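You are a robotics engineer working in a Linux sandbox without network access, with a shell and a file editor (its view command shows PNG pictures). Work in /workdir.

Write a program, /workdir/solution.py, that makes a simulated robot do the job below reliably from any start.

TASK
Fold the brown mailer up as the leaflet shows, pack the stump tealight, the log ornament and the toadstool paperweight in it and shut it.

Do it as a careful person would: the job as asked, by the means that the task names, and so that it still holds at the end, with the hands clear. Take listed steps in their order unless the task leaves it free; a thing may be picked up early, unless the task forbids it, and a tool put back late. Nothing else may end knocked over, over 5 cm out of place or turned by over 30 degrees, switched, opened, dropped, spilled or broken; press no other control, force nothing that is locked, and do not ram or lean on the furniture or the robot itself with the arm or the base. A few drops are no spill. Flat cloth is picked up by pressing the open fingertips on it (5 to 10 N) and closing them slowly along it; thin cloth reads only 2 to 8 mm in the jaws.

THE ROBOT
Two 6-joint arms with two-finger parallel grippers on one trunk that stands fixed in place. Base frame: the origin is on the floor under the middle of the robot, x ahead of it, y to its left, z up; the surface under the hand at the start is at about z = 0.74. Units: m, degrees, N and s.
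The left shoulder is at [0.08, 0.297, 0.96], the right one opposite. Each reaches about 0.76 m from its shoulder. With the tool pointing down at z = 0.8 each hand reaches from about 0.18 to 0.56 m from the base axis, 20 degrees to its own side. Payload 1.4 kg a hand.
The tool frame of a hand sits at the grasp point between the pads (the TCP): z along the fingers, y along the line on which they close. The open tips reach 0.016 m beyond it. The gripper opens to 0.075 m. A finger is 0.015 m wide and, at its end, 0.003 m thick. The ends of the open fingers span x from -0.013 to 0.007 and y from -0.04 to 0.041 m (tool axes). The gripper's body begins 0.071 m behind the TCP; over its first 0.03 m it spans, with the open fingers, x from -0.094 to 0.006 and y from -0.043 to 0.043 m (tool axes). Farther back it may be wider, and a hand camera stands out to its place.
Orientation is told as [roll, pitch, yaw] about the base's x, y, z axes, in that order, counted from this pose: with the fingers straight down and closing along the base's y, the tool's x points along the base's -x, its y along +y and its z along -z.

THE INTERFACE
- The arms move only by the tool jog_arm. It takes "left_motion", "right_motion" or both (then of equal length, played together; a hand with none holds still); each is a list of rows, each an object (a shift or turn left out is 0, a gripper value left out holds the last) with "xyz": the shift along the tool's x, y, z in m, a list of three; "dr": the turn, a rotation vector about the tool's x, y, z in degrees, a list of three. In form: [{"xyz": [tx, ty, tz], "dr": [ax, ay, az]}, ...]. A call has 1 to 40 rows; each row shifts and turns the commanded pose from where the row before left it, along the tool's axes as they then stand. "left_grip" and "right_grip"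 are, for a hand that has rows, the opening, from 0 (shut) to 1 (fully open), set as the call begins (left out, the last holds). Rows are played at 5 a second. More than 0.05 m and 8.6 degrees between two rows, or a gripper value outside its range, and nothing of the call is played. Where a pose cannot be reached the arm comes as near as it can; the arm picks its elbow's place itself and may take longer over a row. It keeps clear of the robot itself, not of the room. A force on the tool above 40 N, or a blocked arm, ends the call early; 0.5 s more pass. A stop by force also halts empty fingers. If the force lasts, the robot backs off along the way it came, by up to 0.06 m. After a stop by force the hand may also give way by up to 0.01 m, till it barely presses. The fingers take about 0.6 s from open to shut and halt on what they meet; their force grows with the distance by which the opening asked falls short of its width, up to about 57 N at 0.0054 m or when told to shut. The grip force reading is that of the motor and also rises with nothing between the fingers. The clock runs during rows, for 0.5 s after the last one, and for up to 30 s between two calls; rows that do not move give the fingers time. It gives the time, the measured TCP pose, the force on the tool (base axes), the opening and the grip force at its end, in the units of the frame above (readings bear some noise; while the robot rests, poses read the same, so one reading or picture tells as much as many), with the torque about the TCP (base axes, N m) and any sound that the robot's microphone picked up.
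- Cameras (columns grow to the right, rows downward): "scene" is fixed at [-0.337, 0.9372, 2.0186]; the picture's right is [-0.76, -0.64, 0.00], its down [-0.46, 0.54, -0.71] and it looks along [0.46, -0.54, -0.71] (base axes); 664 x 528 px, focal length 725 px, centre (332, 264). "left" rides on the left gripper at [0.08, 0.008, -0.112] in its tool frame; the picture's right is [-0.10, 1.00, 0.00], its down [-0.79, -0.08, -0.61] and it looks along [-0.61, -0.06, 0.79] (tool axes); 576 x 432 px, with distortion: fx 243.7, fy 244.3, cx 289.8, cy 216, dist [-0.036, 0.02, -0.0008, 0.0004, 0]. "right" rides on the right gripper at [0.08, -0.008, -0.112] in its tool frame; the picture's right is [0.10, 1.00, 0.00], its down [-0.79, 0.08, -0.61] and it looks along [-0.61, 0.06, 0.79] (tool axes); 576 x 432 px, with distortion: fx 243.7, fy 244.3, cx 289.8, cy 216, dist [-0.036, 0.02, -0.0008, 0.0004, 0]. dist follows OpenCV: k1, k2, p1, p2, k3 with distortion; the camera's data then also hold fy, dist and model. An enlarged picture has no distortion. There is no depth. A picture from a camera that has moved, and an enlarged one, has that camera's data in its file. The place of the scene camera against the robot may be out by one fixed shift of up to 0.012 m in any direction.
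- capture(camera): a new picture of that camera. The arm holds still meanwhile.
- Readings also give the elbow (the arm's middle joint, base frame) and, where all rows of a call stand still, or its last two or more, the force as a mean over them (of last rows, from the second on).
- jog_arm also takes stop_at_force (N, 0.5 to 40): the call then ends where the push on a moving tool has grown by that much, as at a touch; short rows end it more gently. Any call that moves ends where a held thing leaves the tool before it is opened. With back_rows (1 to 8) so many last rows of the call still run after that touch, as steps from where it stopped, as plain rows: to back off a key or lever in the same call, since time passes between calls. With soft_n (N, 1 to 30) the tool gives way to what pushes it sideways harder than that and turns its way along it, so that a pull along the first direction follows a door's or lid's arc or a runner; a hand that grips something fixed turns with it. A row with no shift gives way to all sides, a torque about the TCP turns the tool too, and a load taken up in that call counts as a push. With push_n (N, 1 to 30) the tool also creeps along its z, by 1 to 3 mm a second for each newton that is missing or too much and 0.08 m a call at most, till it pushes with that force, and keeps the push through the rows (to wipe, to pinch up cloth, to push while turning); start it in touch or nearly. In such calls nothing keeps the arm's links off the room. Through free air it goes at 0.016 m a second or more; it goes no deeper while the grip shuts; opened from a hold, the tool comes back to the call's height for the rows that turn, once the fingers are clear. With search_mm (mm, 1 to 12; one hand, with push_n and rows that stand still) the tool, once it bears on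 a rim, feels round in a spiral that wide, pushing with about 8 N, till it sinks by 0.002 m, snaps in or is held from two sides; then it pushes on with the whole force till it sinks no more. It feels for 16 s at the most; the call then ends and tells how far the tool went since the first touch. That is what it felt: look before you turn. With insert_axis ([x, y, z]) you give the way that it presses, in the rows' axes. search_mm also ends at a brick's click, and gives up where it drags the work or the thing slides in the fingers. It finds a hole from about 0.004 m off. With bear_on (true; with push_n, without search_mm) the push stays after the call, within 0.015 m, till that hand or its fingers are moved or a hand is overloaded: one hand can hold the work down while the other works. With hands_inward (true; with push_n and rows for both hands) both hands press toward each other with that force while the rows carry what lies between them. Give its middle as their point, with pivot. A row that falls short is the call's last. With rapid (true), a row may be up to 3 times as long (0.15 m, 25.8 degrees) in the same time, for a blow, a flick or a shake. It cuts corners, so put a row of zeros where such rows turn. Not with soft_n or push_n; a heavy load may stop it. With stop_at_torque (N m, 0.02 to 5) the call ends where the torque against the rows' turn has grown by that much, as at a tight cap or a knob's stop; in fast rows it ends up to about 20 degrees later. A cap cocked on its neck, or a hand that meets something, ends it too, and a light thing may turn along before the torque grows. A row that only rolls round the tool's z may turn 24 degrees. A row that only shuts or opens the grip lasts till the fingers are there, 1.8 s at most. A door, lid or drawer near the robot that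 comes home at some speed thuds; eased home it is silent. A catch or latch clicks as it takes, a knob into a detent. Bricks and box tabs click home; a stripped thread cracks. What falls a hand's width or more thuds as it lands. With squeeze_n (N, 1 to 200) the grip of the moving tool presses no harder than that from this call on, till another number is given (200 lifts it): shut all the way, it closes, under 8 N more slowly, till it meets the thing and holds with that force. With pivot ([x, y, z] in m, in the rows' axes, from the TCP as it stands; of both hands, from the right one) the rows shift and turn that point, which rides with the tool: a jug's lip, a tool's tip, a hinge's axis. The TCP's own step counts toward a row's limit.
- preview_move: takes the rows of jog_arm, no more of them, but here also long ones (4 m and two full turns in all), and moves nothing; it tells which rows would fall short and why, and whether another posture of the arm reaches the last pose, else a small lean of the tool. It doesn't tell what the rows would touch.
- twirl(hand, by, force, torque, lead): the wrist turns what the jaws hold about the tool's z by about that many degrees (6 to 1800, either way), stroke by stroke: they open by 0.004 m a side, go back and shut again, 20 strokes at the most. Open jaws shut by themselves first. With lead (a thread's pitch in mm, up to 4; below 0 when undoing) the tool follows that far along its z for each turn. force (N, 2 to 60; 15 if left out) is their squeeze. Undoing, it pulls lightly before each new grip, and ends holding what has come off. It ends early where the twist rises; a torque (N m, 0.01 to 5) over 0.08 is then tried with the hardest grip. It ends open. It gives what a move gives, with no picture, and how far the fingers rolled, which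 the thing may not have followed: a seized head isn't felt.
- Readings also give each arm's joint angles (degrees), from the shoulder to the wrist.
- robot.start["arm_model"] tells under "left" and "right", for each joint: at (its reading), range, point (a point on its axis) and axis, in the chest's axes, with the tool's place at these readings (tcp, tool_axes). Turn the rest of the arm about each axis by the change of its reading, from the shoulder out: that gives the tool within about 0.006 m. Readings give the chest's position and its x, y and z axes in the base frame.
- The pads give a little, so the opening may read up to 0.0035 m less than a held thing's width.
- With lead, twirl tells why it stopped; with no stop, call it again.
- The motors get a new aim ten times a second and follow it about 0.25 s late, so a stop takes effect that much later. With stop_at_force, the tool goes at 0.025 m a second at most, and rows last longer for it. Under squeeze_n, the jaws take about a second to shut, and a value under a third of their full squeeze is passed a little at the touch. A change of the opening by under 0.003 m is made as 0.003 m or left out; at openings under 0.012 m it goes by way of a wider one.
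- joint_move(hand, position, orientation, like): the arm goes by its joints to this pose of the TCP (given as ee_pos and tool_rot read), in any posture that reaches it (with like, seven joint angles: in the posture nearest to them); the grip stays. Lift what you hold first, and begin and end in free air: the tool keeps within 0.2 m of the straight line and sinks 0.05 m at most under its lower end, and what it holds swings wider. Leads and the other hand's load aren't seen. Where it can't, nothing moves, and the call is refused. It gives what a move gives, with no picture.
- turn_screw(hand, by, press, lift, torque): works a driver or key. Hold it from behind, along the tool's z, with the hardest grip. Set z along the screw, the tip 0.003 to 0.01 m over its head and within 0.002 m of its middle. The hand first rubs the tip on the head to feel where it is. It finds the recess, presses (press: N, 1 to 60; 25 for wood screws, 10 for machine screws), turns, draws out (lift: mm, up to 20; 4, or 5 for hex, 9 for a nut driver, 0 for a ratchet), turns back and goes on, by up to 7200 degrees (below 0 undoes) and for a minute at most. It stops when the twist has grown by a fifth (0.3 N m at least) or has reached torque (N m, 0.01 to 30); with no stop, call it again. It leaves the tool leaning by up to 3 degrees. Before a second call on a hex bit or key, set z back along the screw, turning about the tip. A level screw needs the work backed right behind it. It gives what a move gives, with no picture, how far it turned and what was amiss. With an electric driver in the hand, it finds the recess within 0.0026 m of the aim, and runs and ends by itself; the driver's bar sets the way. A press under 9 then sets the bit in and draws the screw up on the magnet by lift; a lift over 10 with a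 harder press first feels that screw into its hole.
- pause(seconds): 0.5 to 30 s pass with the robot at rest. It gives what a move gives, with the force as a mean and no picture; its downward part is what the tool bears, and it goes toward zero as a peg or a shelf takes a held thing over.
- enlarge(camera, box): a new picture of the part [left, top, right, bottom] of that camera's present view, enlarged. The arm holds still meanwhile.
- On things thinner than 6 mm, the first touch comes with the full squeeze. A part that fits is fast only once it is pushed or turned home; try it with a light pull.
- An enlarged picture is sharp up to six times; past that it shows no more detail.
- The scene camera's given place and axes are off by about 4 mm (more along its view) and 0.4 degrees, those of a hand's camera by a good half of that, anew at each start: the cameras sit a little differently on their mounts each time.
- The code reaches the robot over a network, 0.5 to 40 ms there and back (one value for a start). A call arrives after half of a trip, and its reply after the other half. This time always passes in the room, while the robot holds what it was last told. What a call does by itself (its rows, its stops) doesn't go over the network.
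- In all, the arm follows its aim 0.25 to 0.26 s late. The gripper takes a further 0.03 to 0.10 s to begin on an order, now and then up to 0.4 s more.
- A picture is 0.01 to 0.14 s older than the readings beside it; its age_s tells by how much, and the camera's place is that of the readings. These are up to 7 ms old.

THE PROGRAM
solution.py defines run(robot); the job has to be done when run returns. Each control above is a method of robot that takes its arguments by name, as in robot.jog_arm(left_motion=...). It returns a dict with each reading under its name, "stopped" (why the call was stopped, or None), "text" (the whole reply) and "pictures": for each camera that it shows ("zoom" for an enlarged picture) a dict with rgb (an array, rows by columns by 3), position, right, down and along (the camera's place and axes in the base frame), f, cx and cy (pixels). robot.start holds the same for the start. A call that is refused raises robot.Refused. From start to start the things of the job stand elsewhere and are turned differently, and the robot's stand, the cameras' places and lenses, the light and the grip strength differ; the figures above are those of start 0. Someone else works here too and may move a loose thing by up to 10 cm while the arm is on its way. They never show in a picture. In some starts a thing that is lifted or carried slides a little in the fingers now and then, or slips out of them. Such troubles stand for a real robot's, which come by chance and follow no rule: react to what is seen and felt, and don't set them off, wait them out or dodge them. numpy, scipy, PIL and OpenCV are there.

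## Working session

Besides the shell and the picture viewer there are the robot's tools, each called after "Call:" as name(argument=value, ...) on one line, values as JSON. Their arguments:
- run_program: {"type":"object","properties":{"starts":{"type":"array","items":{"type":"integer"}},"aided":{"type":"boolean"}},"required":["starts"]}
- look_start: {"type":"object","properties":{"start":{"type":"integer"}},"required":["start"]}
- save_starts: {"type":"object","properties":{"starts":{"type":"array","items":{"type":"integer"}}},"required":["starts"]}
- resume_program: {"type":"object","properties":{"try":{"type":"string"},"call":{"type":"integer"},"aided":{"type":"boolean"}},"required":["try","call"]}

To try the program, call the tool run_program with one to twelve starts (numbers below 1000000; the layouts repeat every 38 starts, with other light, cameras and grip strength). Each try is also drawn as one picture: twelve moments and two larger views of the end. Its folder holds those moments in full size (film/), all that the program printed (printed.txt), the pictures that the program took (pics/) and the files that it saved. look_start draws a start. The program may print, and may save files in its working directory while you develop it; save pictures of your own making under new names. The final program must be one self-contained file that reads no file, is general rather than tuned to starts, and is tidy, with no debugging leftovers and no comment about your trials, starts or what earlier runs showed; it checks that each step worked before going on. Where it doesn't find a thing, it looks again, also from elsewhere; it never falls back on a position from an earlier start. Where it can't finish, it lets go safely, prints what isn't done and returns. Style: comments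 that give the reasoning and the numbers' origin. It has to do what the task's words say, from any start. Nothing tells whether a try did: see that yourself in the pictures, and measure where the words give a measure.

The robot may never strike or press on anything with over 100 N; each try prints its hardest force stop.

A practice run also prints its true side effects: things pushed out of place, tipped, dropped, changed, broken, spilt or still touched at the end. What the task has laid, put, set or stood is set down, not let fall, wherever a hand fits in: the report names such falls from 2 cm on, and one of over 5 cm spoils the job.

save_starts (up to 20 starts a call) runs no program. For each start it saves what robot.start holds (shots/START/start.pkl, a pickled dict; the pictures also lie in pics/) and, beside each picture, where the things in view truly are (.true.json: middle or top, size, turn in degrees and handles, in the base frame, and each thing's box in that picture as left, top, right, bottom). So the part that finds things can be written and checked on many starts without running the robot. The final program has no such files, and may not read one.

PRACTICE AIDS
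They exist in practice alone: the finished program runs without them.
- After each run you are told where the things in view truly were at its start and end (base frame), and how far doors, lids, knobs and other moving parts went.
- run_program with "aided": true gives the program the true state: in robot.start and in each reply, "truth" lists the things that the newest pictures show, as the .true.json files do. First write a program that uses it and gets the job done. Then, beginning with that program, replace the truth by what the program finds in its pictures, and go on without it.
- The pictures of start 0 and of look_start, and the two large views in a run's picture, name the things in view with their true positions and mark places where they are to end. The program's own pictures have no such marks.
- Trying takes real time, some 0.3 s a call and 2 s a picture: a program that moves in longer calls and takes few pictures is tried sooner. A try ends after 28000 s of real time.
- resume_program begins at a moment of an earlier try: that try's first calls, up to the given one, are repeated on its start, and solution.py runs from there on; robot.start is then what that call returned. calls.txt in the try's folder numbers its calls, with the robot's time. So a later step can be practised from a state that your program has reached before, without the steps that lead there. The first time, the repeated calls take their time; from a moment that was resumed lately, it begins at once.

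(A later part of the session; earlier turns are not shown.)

View /workdir/v/a.png

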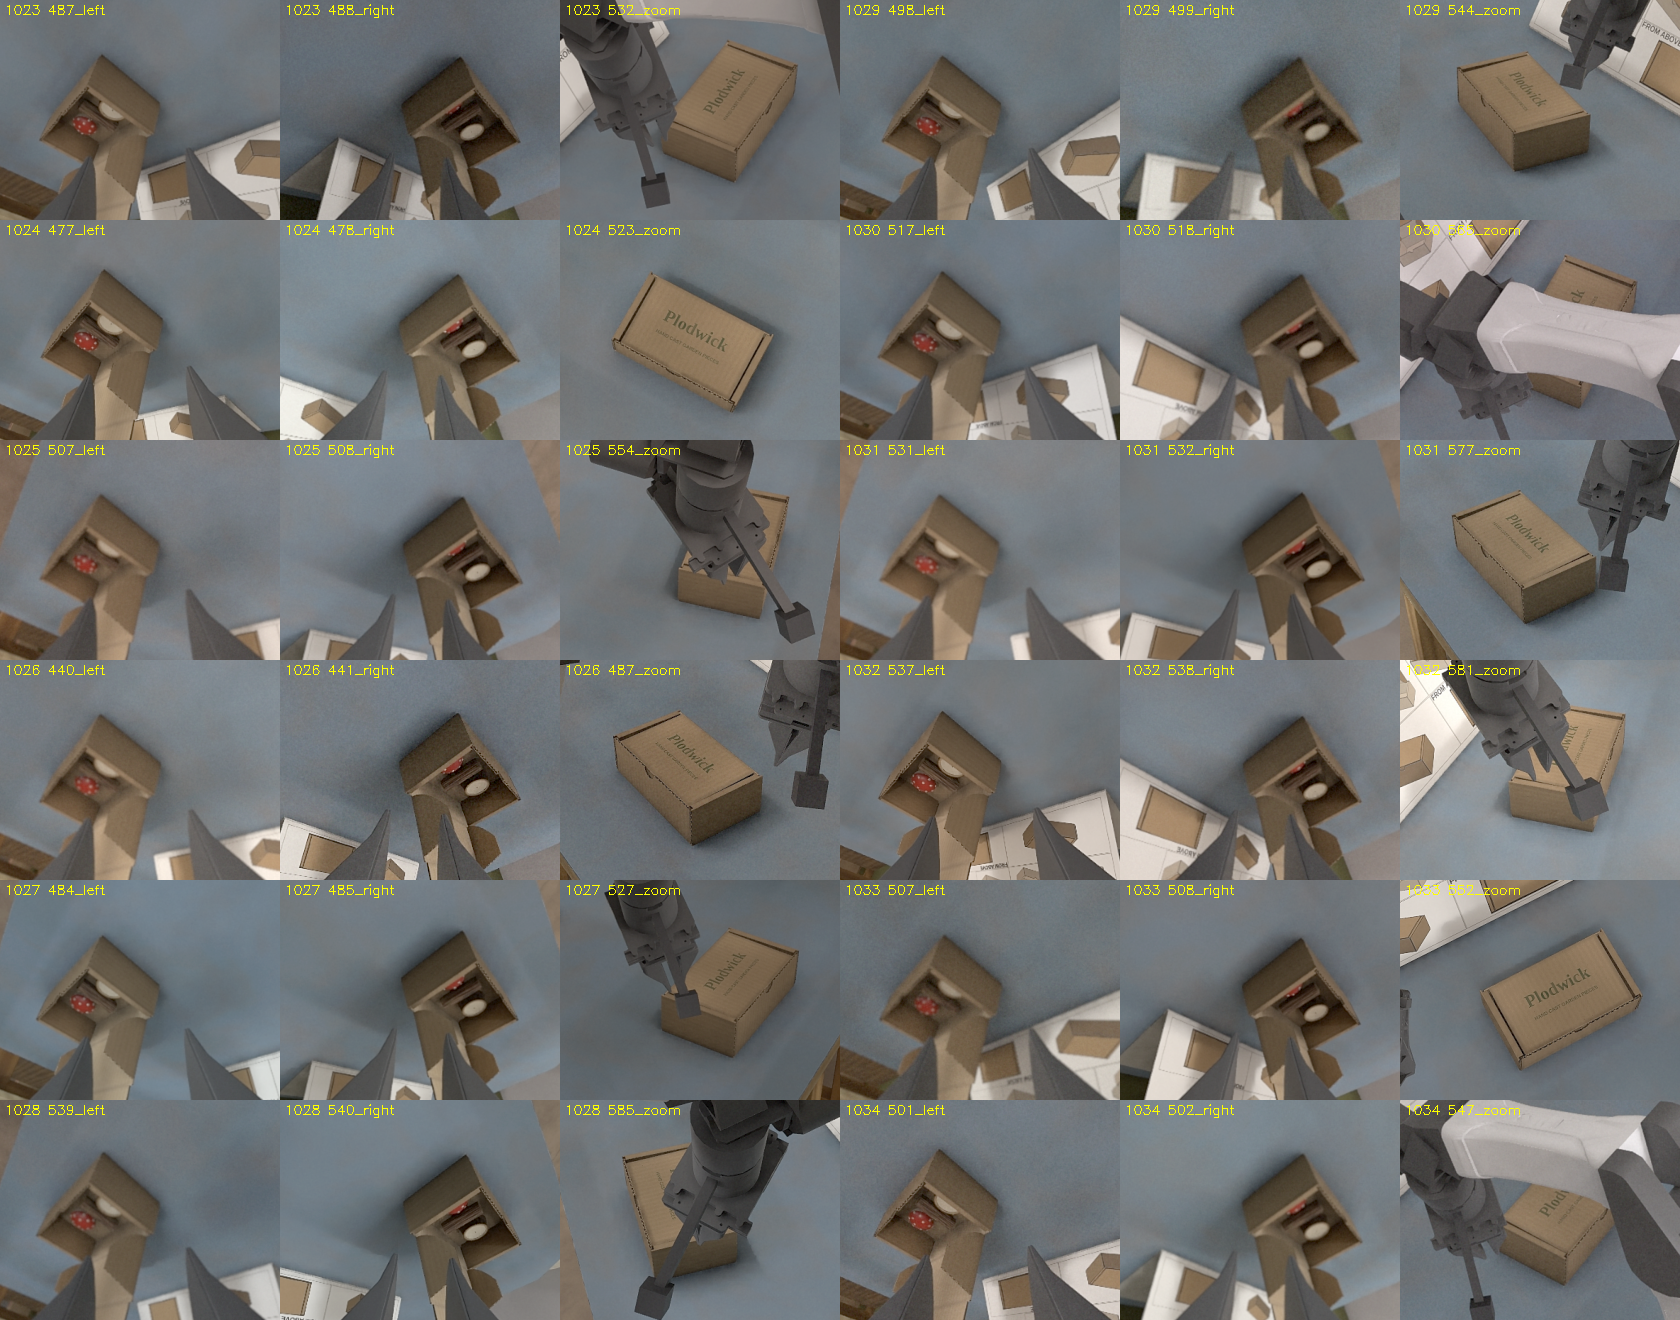

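```bash
cd /workdir && cmp solution.py final_068.py && echo same && wc -l solution.py && grep -nE "open\(|pickle|truth|imwrite|\.save\(|Lab|start [0-9]|run [0-9]|trial|DEBUG|debug" solution.py | head -20; ls
```

```text
same
2106 solution.py
621:                trial = score(x + scale * step)
622:                if trial > best:
623:                    best, x = trial, x + scale * step
G
L
LL
LS
S
__pycache__
build.sh
col.py
dev
dry.py
ed.py
final_062.py
final_068.py
fit0.py
fit1.py
fit2.py
fit3.py
fits.pkl
geo.py
model.py
mont.py
pics
rect.py
resume.sh
rp.py
runs
sheet.py
shots
solution.py
src
src_053
src_056
src_057
src_058
src_059
src_060
src_061
src_062
src_068
start0
t1.py
t10.py
t11.py
t12.py
t13.py
t14.py
t15.py
t16.py
t17.py
t18.py
t19.py
t2.py
t3.py
t4.py
t5.py
t6.py
t7.py
t8.py
t9.py
t_find.py
t_probe.py
t_stiff.py
t_table.py
t_things.py
v
vm.py
vw.py
```

```bash
cd /workdir && ls runs | tail -30; d=$(ls -d runs/*068*1032* 2>/dev/null | head -1); echo $d; ls $d; grep -n -i "stop\|force" $d/calls.txt | head -20
```

```text
063_start1005
063_start1007
063_start1010
064_start1005
065_start1005
066_start1005
067_start1005
067_start1007
067_start1013
067_start1014
067_start1015
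067_start1016
067_start1017
067_start1018
067_start1019
067_start1020
067_start1021
067_start1022
068_start1023
068_start1024
068_start1025
068_start1026
068_start1027
068_start1028
068_start1029
068_start1030
068_start1031
068_start1032
068_start1033
068_start1034
runs/068_start1032
calls.txt
film
film.png
pics
printed.txt
solution.py
```

Call:
run_program(starts=[1035,1036,1037,1038,1039,1040,1041,1042,1043,1044,1045,1046])

```text
start 1035: the program ran to its end; ended at 723 s after 483 calls; force stops 0; side effects: none; picture: runs/069_start1035/film.png
truly, at the start (base frame, m): brown mailer middle [0.374, 0.022, 0.741], turned -131.0 degrees; stump tealight middle [0.456, 0.319, 0.75], turned 77.0 degrees; brown mailer inside top [0.377, 0.019, 0.743], turned -131.0 degrees; log ornament middle [0.303, 0.261, 0.75], turned -134.0 degrees; toadstool paperweight middle [0.421, -0.309, 0.75], turned -55.0 degrees; brown mailer right outer wall middle [0.293, -0.071, 0.741], turned to -0.0 degrees (shut 90.0, open 0.0); brown mailer right wall top middle [0.272, -0.096, 0.741], turned to 0.0 degrees (shut 90.0, open 0.0); brown mailer right front ear middle [0.237, -0.01, 0.741], turned to -0.0 degrees (shut 90.0, open 0.0); brown mailer right inner wall middle [0.251, -0.12, 0.741], turned to 0.0 degrees (shut 90.0, open 0.0); brown mailer left front ear middle [0.386, 0.162, 0.741], turned to -0.0 degrees (shut 90.0, open 0.0); brown mailer right back ear middle [0.362, -0.118, 0.741], turned to 0.0 degrees (shut 90.0, open 0.0); brown mailer front wall middle [0.311, 0.077, 0.741], turned to 0.0 degrees (shut 90.0, open 0.0); brown mailer left outer wall middle [0.454, 0.115, 0.741], turned to -0.0 degrees (shut 90.0, open 0.0); brown mailer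 left wall top middle [0.476, 0.14, 0.741], turned to 0.0 degrees (shut 90.0, open 0.0); brown mailer left inner wall middle [0.497, 0.164, 0.741], turned to 0.0 degrees (shut 90.0, open 0.0); brown mailer back wall middle [0.437, -0.033, 0.741], turned to -0.0 degrees (shut 90.0, open 0.0)
truly, at the end (base frame, m): brown mailer left wall top middle [0.436, 0.092, 0.8], turned to 93.1 degrees (shut 90.0, open 0.0); brown mailer right wall top middle [0.438, -0.088, 0.8], turned to 92.7 degrees (shut 90.0, open 0.0); brown mailer left outer wall middle [0.436, 0.096, 0.771], turned to 89.5 degrees (shut 90.0, open 0.0); brown mailer right outer wall middle [0.438, -0.092, 0.771], turned to 89.5 degrees (shut 90.0, open 0.0); brown mailer left lid wing middle [0.437, 0.082, 0.777], turned to 94.9 degrees (shut 90.0, open 0.0); brown mailer left inner wall middle [0.436, 0.088, 0.771], turned to 86.2 degrees (shut 90.0, open 0.0); brown mailer right lid wing middle [0.439, -0.078, 0.777], turned to 94.5 degrees (shut 90.0, open 0.0); brown mailer right inner wall middle [0.438, -0.084, 0.771], turned to 86.6 degrees (shut 90.0, open 0.0); brown mailer lid middle [0.437, 0.002, 0.798], turned to 91.4 degrees (shut 90.0, open 0.0); brown mailer front wall middle [0.383, 0.001, 0.771], turned to 89.2 degrees (shut 90.0, open 0.0); brown mailer tuck flap middle [0.386, 0.001, 0.77], turned to 88.2 degrees (shut 90.0, open 0.0); brown mailer back wall middle [0.49, 0.003, 0.771], turned to 91.2 degrees (shut 90.0, open 0.0); mailer leaflet middle [0.735, 0.089, 0.873], turned -83.0 degrees
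truly, parts that move: brown mailer right outer wall turns from 90 (shut) to 0 (open) degrees: -0 at the start, -0 to 94.1 on the way, 89.5 at the end; brown mailer right wall top turns from 90 (shut) to 0 (open) degrees: 0 at the start, 0 to 95.8 on the way, 92.7 at the end; brown mailer right front ear turns from 90 (shut) to 0 (open) degrees: -0 at the start, -35.8 to 172 on the way, 89.5 at the end; brown mailer right inner wall turns from 90 (shut) to 0 (open) degrees: 0 at the start, 0 to 110.3 on the way, 86.6 at the end; brown mailer left front ear turns from 90 (shut) to 0 (open) degrees: -0 at the start, -35.8 to 172 on the way, 89.5 at the end; brown mailer right back ear turns from 90 (shut) to 0 (open) degrees: 0 at the start, -65.4 to 159.5 on the way, 89.5 at the end; brown mailer front wall turns from 90 (shut) to 0 (open) degrees: 0 at the start, -0.1 to 149.3 on the way, 89.2 at the end; brown mailer left outer wall turns from 90 (shut) to 0 (open) degrees: -0 at the start, -0 to 91.6 on the way, 89.5 at the end
Done: the mailer is folded, packed and shut.

start 1036: the program ran to its end; ended at 727 s after 485 calls; force stops 0; side effects: none; picture: runs/069_start1036/film.png
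truly, at the start (base frame, m): brown mailer middle [0.339, 0.117, 0.741], turned -109.0 degrees; stump tealight middle [0.455, 0.406, 0.75], turned -11.0 degrees; brown mailer inside top [0.343, 0.115, 0.743], turned -109.0 degrees; log ornament middle [0.63, 0.299, 0.75], turned -104.0 degrees; toadstool paperweight middle [0.478, -0.321, 0.75], turned 94.0 degrees; brown mailer right wall top middle [0.289, -0.031, 0.741], turned to 0.0 degrees (shut 90.0, open 0.0); brown mailer right outer wall middle [0.299, 0.0, 0.741], turned to -0.0 degrees (shut 90.0, open 0.0); brown mailer left front ear middle [0.297, 0.251, 0.741], turned to -0.0 degrees (shut 90.0, open 0.0); brown mailer right inner wall middle [0.279, -0.062, 0.741], turned to 0.0 degrees (shut 90.0, open 0.0); brown mailer right front ear middle [0.225, 0.035, 0.741], turned to -0.0 degrees (shut 90.0, open 0.0); brown mailer left outer wall middle [0.378, 0.233, 0.741], turned to -0.0 degrees (shut 90.0, open 0.0); brown mailer left wall top middle [0.389, 0.264, 0.741], turned to 0.0 degrees (shut 90.0, open 0.0); brown mailer right back ear middle [0.38, -0.017, 0.741], turned to 0.0 degrees (shut 90.0, open 0.0); brown mailer left inner wall middle [0.399, 0.295, 0.741], turned to 0.0 degrees (shut 90.0, open 0.0); brown mailer front wall middle [0.26, 0.143, 0.741], turned to -0.0 degrees (shut 90.0, open 0.0); brown mailer left back ear middle [0.453, 0.198, 0.741], turned to 0.0 degrees (shut 90.0, open 0.0)
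truly, at the end (base frame, m): brown mailer right wall top middle [0.429, -0.087, 0.8], turned to 93.0 degrees (shut 90.0, open 0.0); brown mailer left wall top middle [0.429, 0.093, 0.8], turned to 93.5 degrees (shut 90.0, open 0.0); brown mailer right outer wall middle [0.428, -0.091, 0.771], turned to 89.5 degrees (shut 90.0, open 0.0); brown mailer left outer wall middle [0.429, 0.096, 0.771], turned to 89.5 degrees (shut 90.0, open 0.0); brown mailer right lid wing middle [0.429, -0.077, 0.777], turned to 95.2 degrees (shut 90.0, open 0.0); brown mailer right inner wall middle [0.429, -0.084, 0.771], turned to 86.3 degrees (shut 90.0, open 0.0); brown mailer left lid wing middle [0.43, 0.083, 0.777], turned to 94.6 degrees (shut 90.0, open 0.0); brown mailer left inner wall middle [0.429, 0.089, 0.771], turned to 85.8 degrees (shut 90.0, open 0.0); brown mailer lid middle [0.429, 0.003, 0.798], turned to 91.4 degrees (shut 90.0, open 0.0); brown mailer front wall middle [0.375, 0.003, 0.771], turned to 89.3 degrees (shut 90.0, open 0.0); brown mailer tuck flap middle [0.378, 0.003, 0.77], turned to 88.2 degrees (shut 90.0, open 0.0); brown mailer back wall middle [0.482, 0.002, 0.771], turned to 91.2 degrees (shut 90.0, open 0.0); mailer leaflet middle [0.795, 0.182, 0.873], turned -84.0 degrees
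truly, parts that move: brown mailer right wall top turns from 90 (shut) to 0 (open) degrees: 0 at the start, 0 to 98.9 on the way, 93 at the end; brown mailer right outer wall turns from 90 (shut) to 0 (open) degrees: -0 at the start, -0 to 96.4 on the way, 89.5 at the end; brown mailer left front ear turns from 90 (shut) to 0 (open) degrees: -0 at the start, -39.1 to 172 on the way, 89.5 at the end; brown mailer right inner wall turns from 90 (shut) to 0 (open) degrees: 0 at the start, 0 to 110.2 on the way, 86.3 at the end; brown mailer right front ear turns from 90 (shut) to 0 (open) degrees: -0 at the start, -39.1 to 172 on the way, 89.5 at the end; brown mailer left outer wall turns from 90 (shut) to 0 (open) degrees: -0 at the start, -0 to 96.2 on the way, 89.5 at the end; brown mailer left wall top turns from 90 (shut) to 0 (open) degrees: 0 at the start, 0 to 98.5 on the way, 93.5 at the end; brown mailer right back ear turns from 90 (shut) to 0 (open) degrees: 0 at the start, -71.1 to 171.3 on the way, 89.5 at the end
Done: the mailer is folded, packed and shut.

start 1037: the program ran to its end; ended at 733 s after 502 calls; force stops 0; side effects: none; picture: runs/069_start1037/film.png
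truly, at the start (base frame, m): brown mailer middle [0.406, 0.141, 0.741], turned -96.0 degrees; stump tealight middle [0.398, 0.418, 0.75], turned 173.0 degrees; brown mailer inside top [0.41, 0.14, 0.743], turned -96.0 degrees; log ornament middle [0.296, 0.422, 0.75], turned 9.0 degrees; toadstool paperweight middle [0.433, -0.269, 0.75], turned -55.0 degrees; brown mailer right front ear middle [0.311, 0.037, 0.741], turned to -0.0 degrees (shut 90.0, open 0.0); brown mailer right wall top middle [0.388, -0.014, 0.741], turned to 0.0 degrees (shut 90.0, open 0.0); brown mailer right inner wall middle [0.385, -0.046, 0.741], turned to 0.0 degrees (shut 90.0, open 0.0); brown mailer right outer wall middle [0.392, 0.018, 0.741], turned to -0.0 degrees (shut 90.0, open 0.0); brown mailer front wall middle [0.323, 0.15, 0.741], turned to 0.0 degrees (shut 90.0, open 0.0); brown mailer left front ear middle [0.337, 0.263, 0.741], turned to -0.0 degrees (shut 90.0, open 0.0); brown mailer right back ear middle [0.475, 0.019, 0.741], turned to 0.0 degrees (shut 90.0, open 0.0); brown mailer left outer wall middle [0.419, 0.263, 0.741], turned to -0.0 degrees (shut 90.0, open 0.0); brown mailer left wall top middle [0.423, 0.296, 0.741], turned to 0.0 degrees (shut 90.0, open 0.0); brown mailer left inner wall middle [0.426, 0.328, 0.741], turned to 0.0 degrees (shut 90.0, open 0.0); brown mailer back wall middle [0.489, 0.131, 0.741], turned to -0.0 degrees (shut 90.0, open 0.0)
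truly, at the end (base frame, m): brown mailer right wall top middle [0.435, -0.088, 0.8], turned to 92.8 degrees (shut 90.0, open 0.0); brown mailer left wall top middle [0.434, 0.093, 0.8], turned to 93.3 degrees (shut 90.0, open 0.0); brown mailer right outer wall middle [0.435, -0.091, 0.771], turned to 89.5 degrees (shut 90.0, open 0.0); brown mailer right lid wing middle [0.436, -0.078, 0.777], turned to 95.0 degrees (shut 90.0, open 0.0); brown mailer right inner wall middle [0.435, -0.084, 0.771], turned to 86.5 degrees (shut 90.0, open 0.0); brown mailer left outer wall middle [0.434, 0.096, 0.771], turned to 89.5 degrees (shut 90.0, open 0.0); brown mailer left lid wing middle [0.435, 0.083, 0.777], turned to 94.8 degrees (shut 90.0, open 0.0); brown mailer left inner wall middle [0.434, 0.089, 0.771], turned to 86.0 degrees (shut 90.0, open 0.0); brown mailer lid middle [0.435, 0.002, 0.798], turned to 91.4 degrees (shut 90.0, open 0.0); brown mailer front wall middle [0.38, 0.002, 0.771], turned to 89.3 degrees (shut 90.0, open 0.0); brown mailer tuck flap middle [0.383, 0.002, 0.77], turned to 88.2 degrees (shut 90.0, open 0.0); brown mailer back wall middle [0.488, 0.003, 0.771], turned to 91.1 degrees (shut 90.0, open 0.0); mailer leaflet middle [0.779, 0.065, 0.873], turned -99.0 degrees
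truly, parts that move: brown mailer right front ear turns from 90 (shut) to 0 (open) degrees: -0 at the start, -42.9 to 172 on the way, 89.5 at the end; brown mailer right wall top turns from 90 (shut) to 0 (open) degrees: 0 at the start, 0 to 97 on the way, 92.8 at the end; brown mailer right inner wall turns from 90 (shut) to 0 (open) degrees: 0 at the start, 0 to 111.8 on the way, 86.5 at the end; brown mailer right outer wall turns from 90 (shut) to 0 (open) degrees: -0 at the start, -0 to 94.4 on the way, 89.5 at the end; brown mailer front wall turns from 90 (shut) to 0 (open) degrees: 0 at the start, -0.1 to 151.5 on the way, 89.3 at the end; brown mailer left front ear turns from 90 (shut) to 0 (open) degrees: -0 at the start, -42.9 to 172 on the way, 89.5 at the end; brown mailer right back ear turns from 90 (shut) to 0 (open) degrees: 0 at the start, -53.3 to 170.6 on the way, 89.5 at the end; brown mailer left outer wall turns from 90 (shut) to 0 (open) degrees: -0 at the start, -0 to 93.8 on the way, 89.5 at the end
Done: the mailer is folded, packed and shut.

start 1038: the program ran to its end; ended at 744 s after 514 calls; force stops 0; side effects: none; picture: runs/069_start1038/film.png
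truly, at the start (base frame, m): brown mailer middle [0.416, -0.058, 0.741], turned 55.0 degrees; stump tealight middle [0.376, 0.252, 0.75], turned -164.0 degrees; brown mailer inside top [0.413, -0.055, 0.743], turned 55.0 degrees; log ornament middle [0.497, 0.338, 0.75], turned 62.0 degrees; toadstool paperweight middle [0.51, -0.246, 0.75], turned -157.0 degrees; brown mailer right lid wing middle [0.339, 0.122, 0.741], turned to 0.0 degrees (shut 90.0, open 0.0); brown mailer tuck flap middle [0.216, 0.081, 0.741], turned to -0.0 degrees (shut 90.0, open 0.0); brown mailer lid middle [0.281, 0.037, 0.741], turned to -0.0 degrees (shut 90.0, open 0.0); brown mailer left back ear middle [0.284, -0.104, 0.741], turned to 0.0 degrees (shut 90.0, open 0.0); brown mailer left outer wall middle [0.346, -0.159, 0.741], turned to -0.0 degrees (shut 90.0, open 0.0); brown mailer right back ear middle [0.414, 0.082, 0.741], turned to 0.0 degrees (shut 90.0, open 0.0); brown mailer left wall top middle [0.328, -0.186, 0.741], turned to 0.0 degrees (shut 90.0, open 0.0); brown mailer left inner wall middle [0.309, -0.212, 0.741], turned to 0.0 degrees (shut 90.0, open 0.0); brown mailer left lid wing middle [0.221, -0.048, 0.741], turned to 0.0 degrees (shut 90.0, open 0.0); brown mailer back wall middle [0.348, -0.01, 0.741], turned to -0.0 degrees (shut 90.0, open 0.0); brown mailer left front ear middle [0.419, -0.198, 0.741], turned to -0.0 degrees (shut 90.0, open 0.0)
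truly, at the end (base frame, m): brown mailer right wall top middle [0.434, -0.096, 0.8], turned to 92.9 degrees (shut 90.0, open 0.0); brown mailer left wall top middle [0.438, 0.084, 0.8], turned to 93.4 degrees (shut 90.0, open 0.0); brown mailer right outer wall middle [0.433, -0.099, 0.771], turned to 89.5 degrees (shut 90.0, open 0.0); brown mailer left outer wall middle [0.438, 0.088, 0.771], turned to 89.5 degrees (shut 90.0, open 0.0); brown mailer right lid wing middle [0.435, -0.086, 0.777], turned to 95.3 degrees (shut 90.0, open 0.0); brown mailer right inner wall middle [0.434, -0.092, 0.771], turned to 86.4 degrees (shut 90.0, open 0.0); brown mailer left lid wing middle [0.439, 0.074, 0.777], turned to 95.1 degrees (shut 90.0, open 0.0); brown mailer left inner wall middle [0.438, 0.08, 0.771], turned to 85.9 degrees (shut 90.0, open 0.0); brown mailer lid middle [0.436, -0.006, 0.798], turned to 91.4 degrees (shut 90.0, open 0.0); brown mailer front wall middle [0.382, -0.005, 0.771], turned to 89.3 degrees (shut 90.0, open 0.0); brown mailer tuck flap middle [0.385, -0.005, 0.77], turned to 88.2 degrees (shut 90.0, open 0.0); brown mailer back wall middle [0.489, -0.007, 0.771], turned to 91.1 degrees (shut 90.0, open 0.0); mailer leaflet middle [0.729, -0.052, 0.873], turned -82.0 degrees
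truly, parts that move: brown mailer right lid wing turns from 90 (shut) to 0 (open) degrees: 0 at the start, 0 to 172 on the way, 95.3 at the end; brown mailer tuck flap turns from 90 (shut) to 0 (open) degrees: -0 at the start, -0.4 to 126.8 on the way, 88.2 at the end; brown mailer lid turns from 90 (shut) to 0 (open) degrees: -0 at the start, -36.4 to 91.4 on the way, 91.4 at the end; brown mailer left back ear turns from 90 (shut) to 0 (open) degrees: 0 at the start, -63.6 to 172 on the way, 89.5 at the end; brown mailer left outer wall turns from 90 (shut) to 0 (open) degrees: -0 at the start, -0 to 91.6 on the way, 89.5 at the end; brown mailer right back ear turns from 90 (shut) to 0 (open) degrees: 0 at the start, -63.6 to 168.5 on the way, 89.5 at the end; brown mailer left wall top turns from 90 (shut) to 0 (open) degrees: 0 at the start, 0 to 99.1 on the way, 93.4 at the end; brown mailer left inner wall turns from 90 (shut) to 0 (open) degrees: 0 at the start, 0 to 111.3 on the way, 85.9 at the end
Done: the mailer is folded, packed and shut.

start 1039: the program ran to its end; ended at 684 s after 454 calls; force stops 0; side effects: none; picture: runs/069_start1039/film.png
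truly, at the start (base frame, m): brown mailer middle [0.343, 0.092, 0.741], turned -70.0 degrees; stump tealight middle [0.36, 0.417, 0.75], turned -131.0 degrees; brown mailer inside top [0.347, 0.094, 0.743], turned -70.0 degrees; log ornament middle [0.468, 0.428, 0.75], turned 35.0 degrees; toadstool paperweight middle [0.555, -0.131, 0.75], turned 172.0 degrees; brown mailer right front ear middle [0.305, -0.043, 0.741], turned to -0.0 degrees (shut 90.0, open 0.0); brown mailer front wall middle [0.265, 0.063, 0.741], turned to -0.0 degrees (shut 90.0, open 0.0); brown mailer left inner wall middle [0.278, 0.269, 0.741], turned to 0.0 degrees (shut 90.0, open 0.0); brown mailer right outer wall middle [0.386, -0.023, 0.741], turned to -0.0 degrees (shut 90.0, open 0.0); brown mailer left wall top middle [0.289, 0.238, 0.741], turned to 0.0 degrees (shut 90.0, open 0.0); brown mailer right wall top middle [0.397, -0.054, 0.741], turned to 0.0 degrees (shut 90.0, open 0.0); brown mailer left outer wall middle [0.3, 0.208, 0.741], turned to -0.0 degrees (shut 90.0, open 0.0); brown mailer right inner wall middle [0.408, -0.084, 0.741], turned to 0.0 degrees (shut 90.0, open 0.0); brown mailer left back ear middle [0.381, 0.227, 0.741], turned to 0.0 degrees (shut 90.0, open 0.0); brown mailer left front ear middle [0.227, 0.17, 0.741], turned to -0.0 degrees (shut 90.0, open 0.0); brown mailer right back ear middle [0.459, 0.014, 0.741], turned to 0.0 degrees (shut 90.0, open 0.0)
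truly, at the end (base frame, m): brown mailer right wall top middle [0.429, -0.101, 0.8], turned to 93.1 degrees (shut 90.0, open 0.0); brown mailer left wall top middle [0.428, 0.079, 0.8], turned to 93.4 degrees (shut 90.0, open 0.0); brown mailer right outer wall middle [0.429, -0.104, 0.771], turned to 89.5 degrees (shut 90.0, open 0.0); brown mailer left outer wall middle [0.428, 0.083, 0.771], turned to 89.5 degrees (shut 90.0, open 0.0); brown mailer right lid wing middle [0.43, -0.091, 0.777], turned to 95.8 degrees (shut 90.0, open 0.0); brown mailer right inner wall middle [0.429, -0.097, 0.771], turned to 86.2 degrees (shut 90.0, open 0.0); brown mailer left lid wing middle [0.429, 0.069, 0.777], turned to 95.1 degrees (shut 90.0, open 0.0); brown mailer left inner wall middle [0.428, 0.076, 0.771], turned to 85.9 degrees (shut 90.0, open 0.0); brown mailer lid middle [0.429, -0.011, 0.798], turned to 91.4 degrees (shut 90.0, open 0.0); brown mailer front wall middle [0.374, -0.011, 0.771], turned to 89.2 degrees (shut 90.0, open 0.0); brown mailer tuck flap middle [0.377, -0.011, 0.77], turned to 88.2 degrees (shut 90.0, open 0.0); brown mailer back wall middle [0.482, -0.011, 0.771], turned to 91.1 degrees (shut 90.0, open 0.0); mailer leaflet middle [0.759, 0.062, 0.873], turned -86.0 degrees; resin scale middle [0.38, -0.67, 0.887], turned -90.0 degrees
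truly, parts that move: brown mailer right front ear turns from 90 (shut) to 0 (open) degrees: -0 at the start, -32.6 to 172 on the way, 89.5 at the end; brown mailer front wall turns from 90 (shut) to 0 (open) degrees: -0 at the start, -0.1 to 148.6 on the way, 89.2 at the end; brown mailer left inner wall turns from 90 (shut) to 0 (open) degrees: 0 at the start, 0 to 111 on the way, 85.9 at the end; brown mailer right outer wall turns from 90 (shut) to 0 (open) degrees: -0 at the start, -0 to 92.3 on the way, 89.5 at the end; brown mailer left wall top turns from 90 (shut) to 0 (open) degrees: 0 at the start, 0 to 99.2 on the way, 93.4 at the end; brown mailer right wall top turns from 90 (shut) to 0 (open) degrees: 0 at the start, 0 to 99 on the way, 93.1 at the end; brown mailer left outer wall turns from 90 (shut) to 0 (open) degrees: -0 at the start, -0 to 96.7 on the way, 89.5 at the end; brown mailer right inner wall turns from 90 (shut) to 0 (open) degrees: 0 at the start, 0 to 111 on the way, 86.2 at the end
Done: the mailer is folded, packed and shut.

start 1040: the program ran to its end; ended at 729 s after 495 calls; force stops 0; side effects: none; picture: runs/069_start1040/film.png
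truly, at the start (base frame, m): brown mailer middle [0.548, 0.044, 0.741], turned 70.0 degrees; stump tealight middle [0.544, 0.369, 0.75], turned -152.0 degrees; brown mailer inside top [0.544, 0.046, 0.743], turned 70.0 degrees; log ornament middle [0.372, 0.307, 0.75], turned 126.0 degrees; toadstool paperweight middle [0.481, -0.236, 0.75], turned 169.0 degrees; brown mailer left lid wing middle [0.357, 0.003, 0.741], turned to 0.0 degrees (shut 90.0, open 0.0); brown mailer left back ear middle [0.433, -0.035, 0.741], turned to 0.0 degrees (shut 90.0, open 0.0); brown mailer tuck flap middle [0.319, 0.127, 0.741], turned to -0.0 degrees (shut 90.0, open 0.0); brown mailer right lid wing middle [0.427, 0.198, 0.741], turned to 0.0 degrees (shut 90.0, open 0.0); brown mailer lid middle [0.392, 0.1, 0.741], turned to -0.0 degrees (shut 90.0, open 0.0); brown mailer left inner wall middle [0.485, -0.133, 0.741], turned to 0.0 degrees (shut 90.0, open 0.0); brown mailer left wall top middle [0.496, -0.102, 0.741], turned to 0.0 degrees (shut 90.0, open 0.0); brown mailer back wall middle [0.469, 0.073, 0.741], turned to -0.0 degrees (shut 90.0, open 0.0); brown mailer left outer wall middle [0.507, -0.071, 0.741], turned to -0.0 degrees (shut 90.0, open 0.0); brown mailer right back ear middle [0.509, 0.179, 0.741], turned to 0.0 degrees (shut 90.0, open 0.0); brown mailer right outer wall middle [0.59, 0.16, 0.741], turned to -0.0 degrees (shut 90.0, open 0.0)
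truly, at the end (base frame, m): brown mailer right wall top middle [0.435, -0.09, 0.8], turned to 93.0 degrees (shut 90.0, open 0.0); brown mailer left wall top middle [0.438, 0.091, 0.8], turned to 93.7 degrees (shut 90.0, open 0.0); brown mailer right outer wall middle [0.435, -0.093, 0.771], turned to 89.5 degrees (shut 90.0, open 0.0); brown mailer left outer wall middle [0.438, 0.094, 0.771], turned to 89.5 degrees (shut 90.0, open 0.0); brown mailer right lid wing middle [0.436, -0.08, 0.777], turned to 95.0 degrees (shut 90.0, open 0.0); brown mailer right inner wall middle [0.435, -0.086, 0.771], turned to 86.3 degrees (shut 90.0, open 0.0); brown mailer left lid wing middle [0.439, 0.081, 0.777], turned to 94.7 degrees (shut 90.0, open 0.0); brown mailer left inner wall middle [0.438, 0.087, 0.771], turned to 85.6 degrees (shut 90.0, open 0.0); brown mailer lid middle [0.437, 0.0, 0.798], turned to 91.4 degrees (shut 90.0, open 0.0); brown mailer front wall middle [0.382, 0.001, 0.771], turned to 89.3 degrees (shut 90.0, open 0.0); brown mailer tuck flap middle [0.385, 0.001, 0.77], turned to 88.1 degrees (shut 90.0, open 0.0); brown mailer back wall middle [0.49, 0.0, 0.771], turned to 91.1 degrees (shut 90.0, open 0.0)
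truly, parts that move: brown mailer left lid wing turns from 90 (shut) to 0 (open) degrees: 0 at the start, 0 to 172 on the way, 94.7 at the end; brown mailer left back ear turns from 90 (shut) to 0 (open) degrees: 0 at the start, -69.8 to 172 on the way, 89.5 at the end; brown mailer tuck flap turns from 90 (shut) to 0 (open) degrees: -0 at the start, -0.6 to 126.7 on the way, 88.1 at the end; brown mailer right lid wing turns from 90 (shut) to 0 (open) degrees: 0 at the start, 0 to 172 on the way, 95 at the end; brown mailer lid turns from 90 (shut) to 0 (open) degrees: -0 at the start, -36.6 to 91.4 on the way, 91.4 at the end; brown mailer left inner wall turns from 90 (shut) to 0 (open) degrees: 0 at the start, 0 to 107 on the way, 85.6 at the end; brown mailer left wall top turns from 90 (shut) to 0 (open) degrees: 0 at the start, 0 to 99.3 on the way, 93.7 at the end; brown mailer back wall turns from 90 (shut) to 0 (open) degrees: -0 at the start, -0 to 158.6 on the way, 91.1 at the end
Done: the mailer is folded, packed and shut.

start 1041: the program ran to its end; ended at 691 s after 466 calls; force stops 0; side effects: none; picture: runs/069_start1041/film.png
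truly, at the start (base frame, m): brown mailer middle [0.475, 0.193, 0.741], turned -102.0 degrees; stump tealight middle [0.489, 0.47, 0.75], turned -13.0 degrees; brown mailer inside top [0.479, 0.192, 0.743], turned -102.0 degrees; log ornament middle [0.513, 0.558, 0.75], turned 96.0 degrees; toadstool paperweight middle [0.595, -0.112, 0.75], turned 138.0 degrees; brown mailer right front ear middle [0.371, 0.099, 0.741], turned to -0.0 degrees (shut 90.0, open 0.0); brown mailer right inner wall middle [0.436, 0.009, 0.741], turned to 0.0 degrees (shut 90.0, open 0.0); brown mailer right wall top middle [0.442, 0.04, 0.741], turned to 0.0 degrees (shut 90.0, open 0.0); brown mailer right outer wall middle [0.449, 0.072, 0.741], turned to -0.0 degrees (shut 90.0, open 0.0); brown mailer front wall middle [0.393, 0.21, 0.741], turned to 0.0 degrees (shut 90.0, open 0.0); brown mailer right back ear middle [0.531, 0.064, 0.741], turned to 0.0 degrees (shut 90.0, open 0.0); brown mailer back wall middle [0.557, 0.175, 0.741], turned to -0.0 degrees (shut 90.0, open 0.0); brown mailer right lid wing middle [0.615, 0.057, 0.741], turned to 0.0 degrees (shut 90.0, open 0.0); brown mailer left front ear middle [0.418, 0.321, 0.741], turned to -0.0 degrees (shut 90.0, open 0.0); brown mailer left outer wall middle [0.501, 0.313, 0.741], turned to -0.0 degrees (shut 90.0, open 0.0)
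truly, at the end (base frame, m): brown mailer right wall top middle [0.437, -0.081, 0.8], turned to 92.8 degrees (shut 90.0, open 0.0); brown mailer left wall top middle [0.44, 0.099, 0.8], turned to 93.6 degrees (shut 90.0, open 0.0); brown mailer right outer wall middle [0.437, -0.085, 0.771], turned to 89.5 degrees (shut 90.0, open 0.0); brown mailer left outer wall middle [0.44, 0.102, 0.771], turned to 89.5 degrees (shut 90.0, open 0.0); brown mailer right lid wing middle [0.438, -0.071, 0.777], turned to 95.6 degrees (shut 90.0, open 0.0); brown mailer right inner wall middle [0.437, -0.078, 0.771], turned to 86.5 degrees (shut 90.0, open 0.0); brown mailer left lid wing middle [0.441, 0.089, 0.777], turned to 94.5 degrees (shut 90.0, open 0.0); brown mailer left inner wall middle [0.44, 0.095, 0.771], turned to 85.7 degrees (shut 90.0, open 0.0); brown mailer lid middle [0.439, 0.009, 0.798], turned to 91.4 degrees (shut 90.0, open 0.0); brown mailer front wall middle [0.384, 0.01, 0.771], turned to 89.3 degrees (shut 90.0, open 0.0); brown mailer tuck flap middle [0.387, 0.01, 0.77], turned to 88.2 degrees (shut 90.0, open 0.0); brown mailer back wall middle [0.492, 0.008, 0.771], turned to 91.1 degrees (shut 90.0, open 0.0)
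truly, parts that move: brown mailer right front ear turns from 90 (shut) to 0 (open) degrees: -0 at the start, -19.5 to 172 on the way, 89.5 at the end; brown mailer right inner wall turns from 90 (shut) to 0 (open) degrees: 0 at the start, 0 to 110.6 on the way, 86.5 at the end; brown mailer right wall top turns from 90 (shut) to 0 (open) degrees: 0 at the start, 0 to 95.3 on the way, 92.8 at the end; brown mailer right outer wall turns from 90 (shut) to 0 (open) degrees: -0 at the start, -0.2 to 95.5 on the way, 89.5 at the end; brown mailer front wall turns from 90 (shut) to 0 (open) degrees: 0 at the start, -0.1 to 143.9 on the way, 89.3 at the end; brown mailer right back ear turns from 90 (shut) to 0 (open) degrees: 0 at the start, -61.2 to 163.4 on the way, 89.5 at the end; brown mailer back wall turns from 90 (shut) to 0 (open) degrees: -0 at the start, -0 to 156.1 on the way, 91.1 at the end; brown mailer right lid wing turns from 90 (shut) to 0 (open) degrees: 0 at the start, 0 to 172 on the way, 95.6 at the end
Done: the mailer is folded, packed and shut.

start 1042: the program ran to its end; ended at 737 s after 500 calls; force stops 0; side effects: none; picture: runs/069_start1042/film.png
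truly, at the start (base frame, m): brown mailer middle [0.343, -0.022, 0.741], turned -115.0 degrees; stump tealight middle [0.64, 0.332, 0.75], turned 115.0 degrees; brown mailer inside top [0.347, -0.024, 0.743], turned -115.0 degrees; log ornament middle [0.488, 0.305, 0.75], turned 101.0 degrees; toadstool paperweight middle [0.455, -0.3, 0.75], turned -48.0 degrees; brown mailer right outer wall middle [0.291, -0.133, 0.741], turned to -0.0 degrees (shut 90.0, open 0.0); brown mailer right wall top middle [0.276, -0.163, 0.741], turned to 0.0 degrees (shut 90.0, open 0.0); brown mailer right back ear middle [0.369, -0.16, 0.741], turned to 0.0 degrees (shut 90.0, open 0.0); brown mailer right inner wall middle [0.263, -0.192, 0.741], turned to 0.0 degrees (shut 90.0, open 0.0); brown mailer right front ear middle [0.22, -0.09, 0.741], turned to -0.0 degrees (shut 90.0, open 0.0); brown mailer back wall middle [0.419, -0.058, 0.741], turned to -0.0 degrees (shut 90.0, open 0.0); brown mailer front wall middle [0.268, 0.014, 0.741], turned to -0.0 degrees (shut 90.0, open 0.0); brown mailer right lid wing middle [0.449, -0.187, 0.741], turned to 0.0 degrees (shut 90.0, open 0.0); brown mailer lid middle [0.493, -0.093, 0.741], turned to -0.0 degrees (shut 90.0, open 0.0); brown mailer left outer wall middle [0.396, 0.089, 0.741], turned to -0.0 degrees (shut 90.0, open 0.0); brown mailer left back ear middle [0.466, 0.045, 0.741], turned to 0.0 degrees (shut 90.0, open 0.0)
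truly, at the end (base frame, m): brown mailer right wall top middle [0.435, -0.09, 0.8], turned to 93.2 degrees (shut 90.0, open 0.0); brown mailer left wall top middle [0.443, 0.091, 0.8], turned to 93.8 degrees (shut 90.0, open 0.0); brown mailer left outer wall middle [0.443, 0.094, 0.771], turned to 89.5 degrees (shut 90.0, open 0.0); brown mailer right outer wall middle [0.435, -0.093, 0.771], turned to 89.5 degrees (shut 90.0, open 0.0); brown mailer left lid wing middle [0.444, 0.081, 0.777], turned to 94.6 degrees (shut 90.0, open 0.0); brown mailer right lid wing middle [0.436, -0.079, 0.777], turned to 95.0 degrees (shut 90.0, open 0.0); brown mailer left inner wall middle [0.443, 0.087, 0.771], turned to 85.5 degrees (shut 90.0, open 0.0); brown mailer right inner wall middle [0.435, -0.086, 0.771], turned to 86.1 degrees (shut 90.0, open 0.0); brown mailer lid middle [0.439, 0.001, 0.798], turned to 91.4 degrees (shut 90.0, open 0.0); brown mailer front wall middle [0.385, 0.003, 0.771], turned to 89.3 degrees (shut 90.0, open 0.0); brown mailer tuck flap middle [0.388, 0.003, 0.77], turned to 88.2 degrees (shut 90.0, open 0.0); brown mailer back wall middle [0.492, -0.002, 0.771], turned to 91.1 degrees (shut 90.0, open 0.0); mailer leaflet middle [0.727, -0.039, 0.873], turned -95.0 degrees
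truly, parts that move: brown mailer right outer wall turns from 90 (shut) to 0 (open) degrees: -0 at the start, -0 to 97.5 on the way, 89.5 at the end; brown mailer right wall top turns from 90 (shut) to 0 (open) degrees: 0 at the start, 0 to 99.1 on the way, 93.2 at the end; brown mailer right back ear turns from 90 (shut) to 0 (open) degrees: 0 at the start, -67.4 to 170.8 on the way, 89.5 at the end; brown mailer right inner wall turns from 90 (shut) to 0 (open) degrees: 0 at the start, 0 to 109.8 on the way, 86.1 at the end; brown mailer right front ear turns from 90 (shut) to 0 (open) degrees: -0 at the start, -19.5 to 172 on the way, 89.5 at the end; brown mailer back wall turns from 90 (shut) to 0 (open) degrees: -0 at the start, -0 to 158.1 on the way, 91.1 at the end; brown mailer front wall turns from 90 (shut) to 0 (open) degrees: -0 at the start, -0.1 to 144.1 on the way, 89.3 at the end; brown mailer right lid wing turns from 90 (shut) to 0 (open) degrees: 0 at the start, 0 to 172 on the way, 95 at the end
Done: the mailer is folded, packed and shut.

start 1043: the program ran to its end; ended at 657 s after 441 calls; force stops 0; side effects: none; picture: runs/069_start1043/film.png
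truly, at the start (base frame, m): brown mailer middle [0.407, 0.131, 0.741], turned 176.0 degrees; stump tealight middle [0.396, 0.418, 0.75], turned 46.0 degrees; brown mailer inside top [0.407, 0.127, 0.743], turned 176.0 degrees; log ornament middle [0.639, 0.258, 0.75], turned -26.0 degrees; toadstool paperweight middle [0.38, -0.246, 0.75], turned -32.0 degrees; brown mailer right lid wing middle [0.293, -0.028, 0.741], turned to 0.0 degrees (shut 90.0, open 0.0); brown mailer right front ear middle [0.3, 0.22, 0.741], turned to -0.0 degrees (shut 90.0, open 0.0); brown mailer right back ear middle [0.288, 0.056, 0.741], turned to 0.0 degrees (shut 90.0, open 0.0); brown mailer front wall middle [0.413, 0.214, 0.741], turned to 0.0 degrees (shut 90.0, open 0.0); brown mailer lid middle [0.396, -0.035, 0.741], turned to -0.0 degrees (shut 90.0, open 0.0); brown mailer tuck flap middle [0.391, -0.113, 0.741], turned to -0.0 degrees (shut 90.0, open 0.0); brown mailer back wall middle [0.402, 0.047, 0.741], turned to -0.0 degrees (shut 90.0, open 0.0); brown mailer right outer wall middle [0.285, 0.139, 0.741], turned to -0.0 degrees (shut 90.0, open 0.0); brown mailer right wall top middle [0.252, 0.141, 0.741], turned to -0.0 degrees (shut 90.0, open 0.0); brown mailer right inner wall middle [0.22, 0.143, 0.741], turned to -0.0 degrees (shut 90.0, open 0.0); brown mailer left front ear middle [0.526, 0.205, 0.741], turned to -0.0 degrees (shut 90.0, open 0.0)
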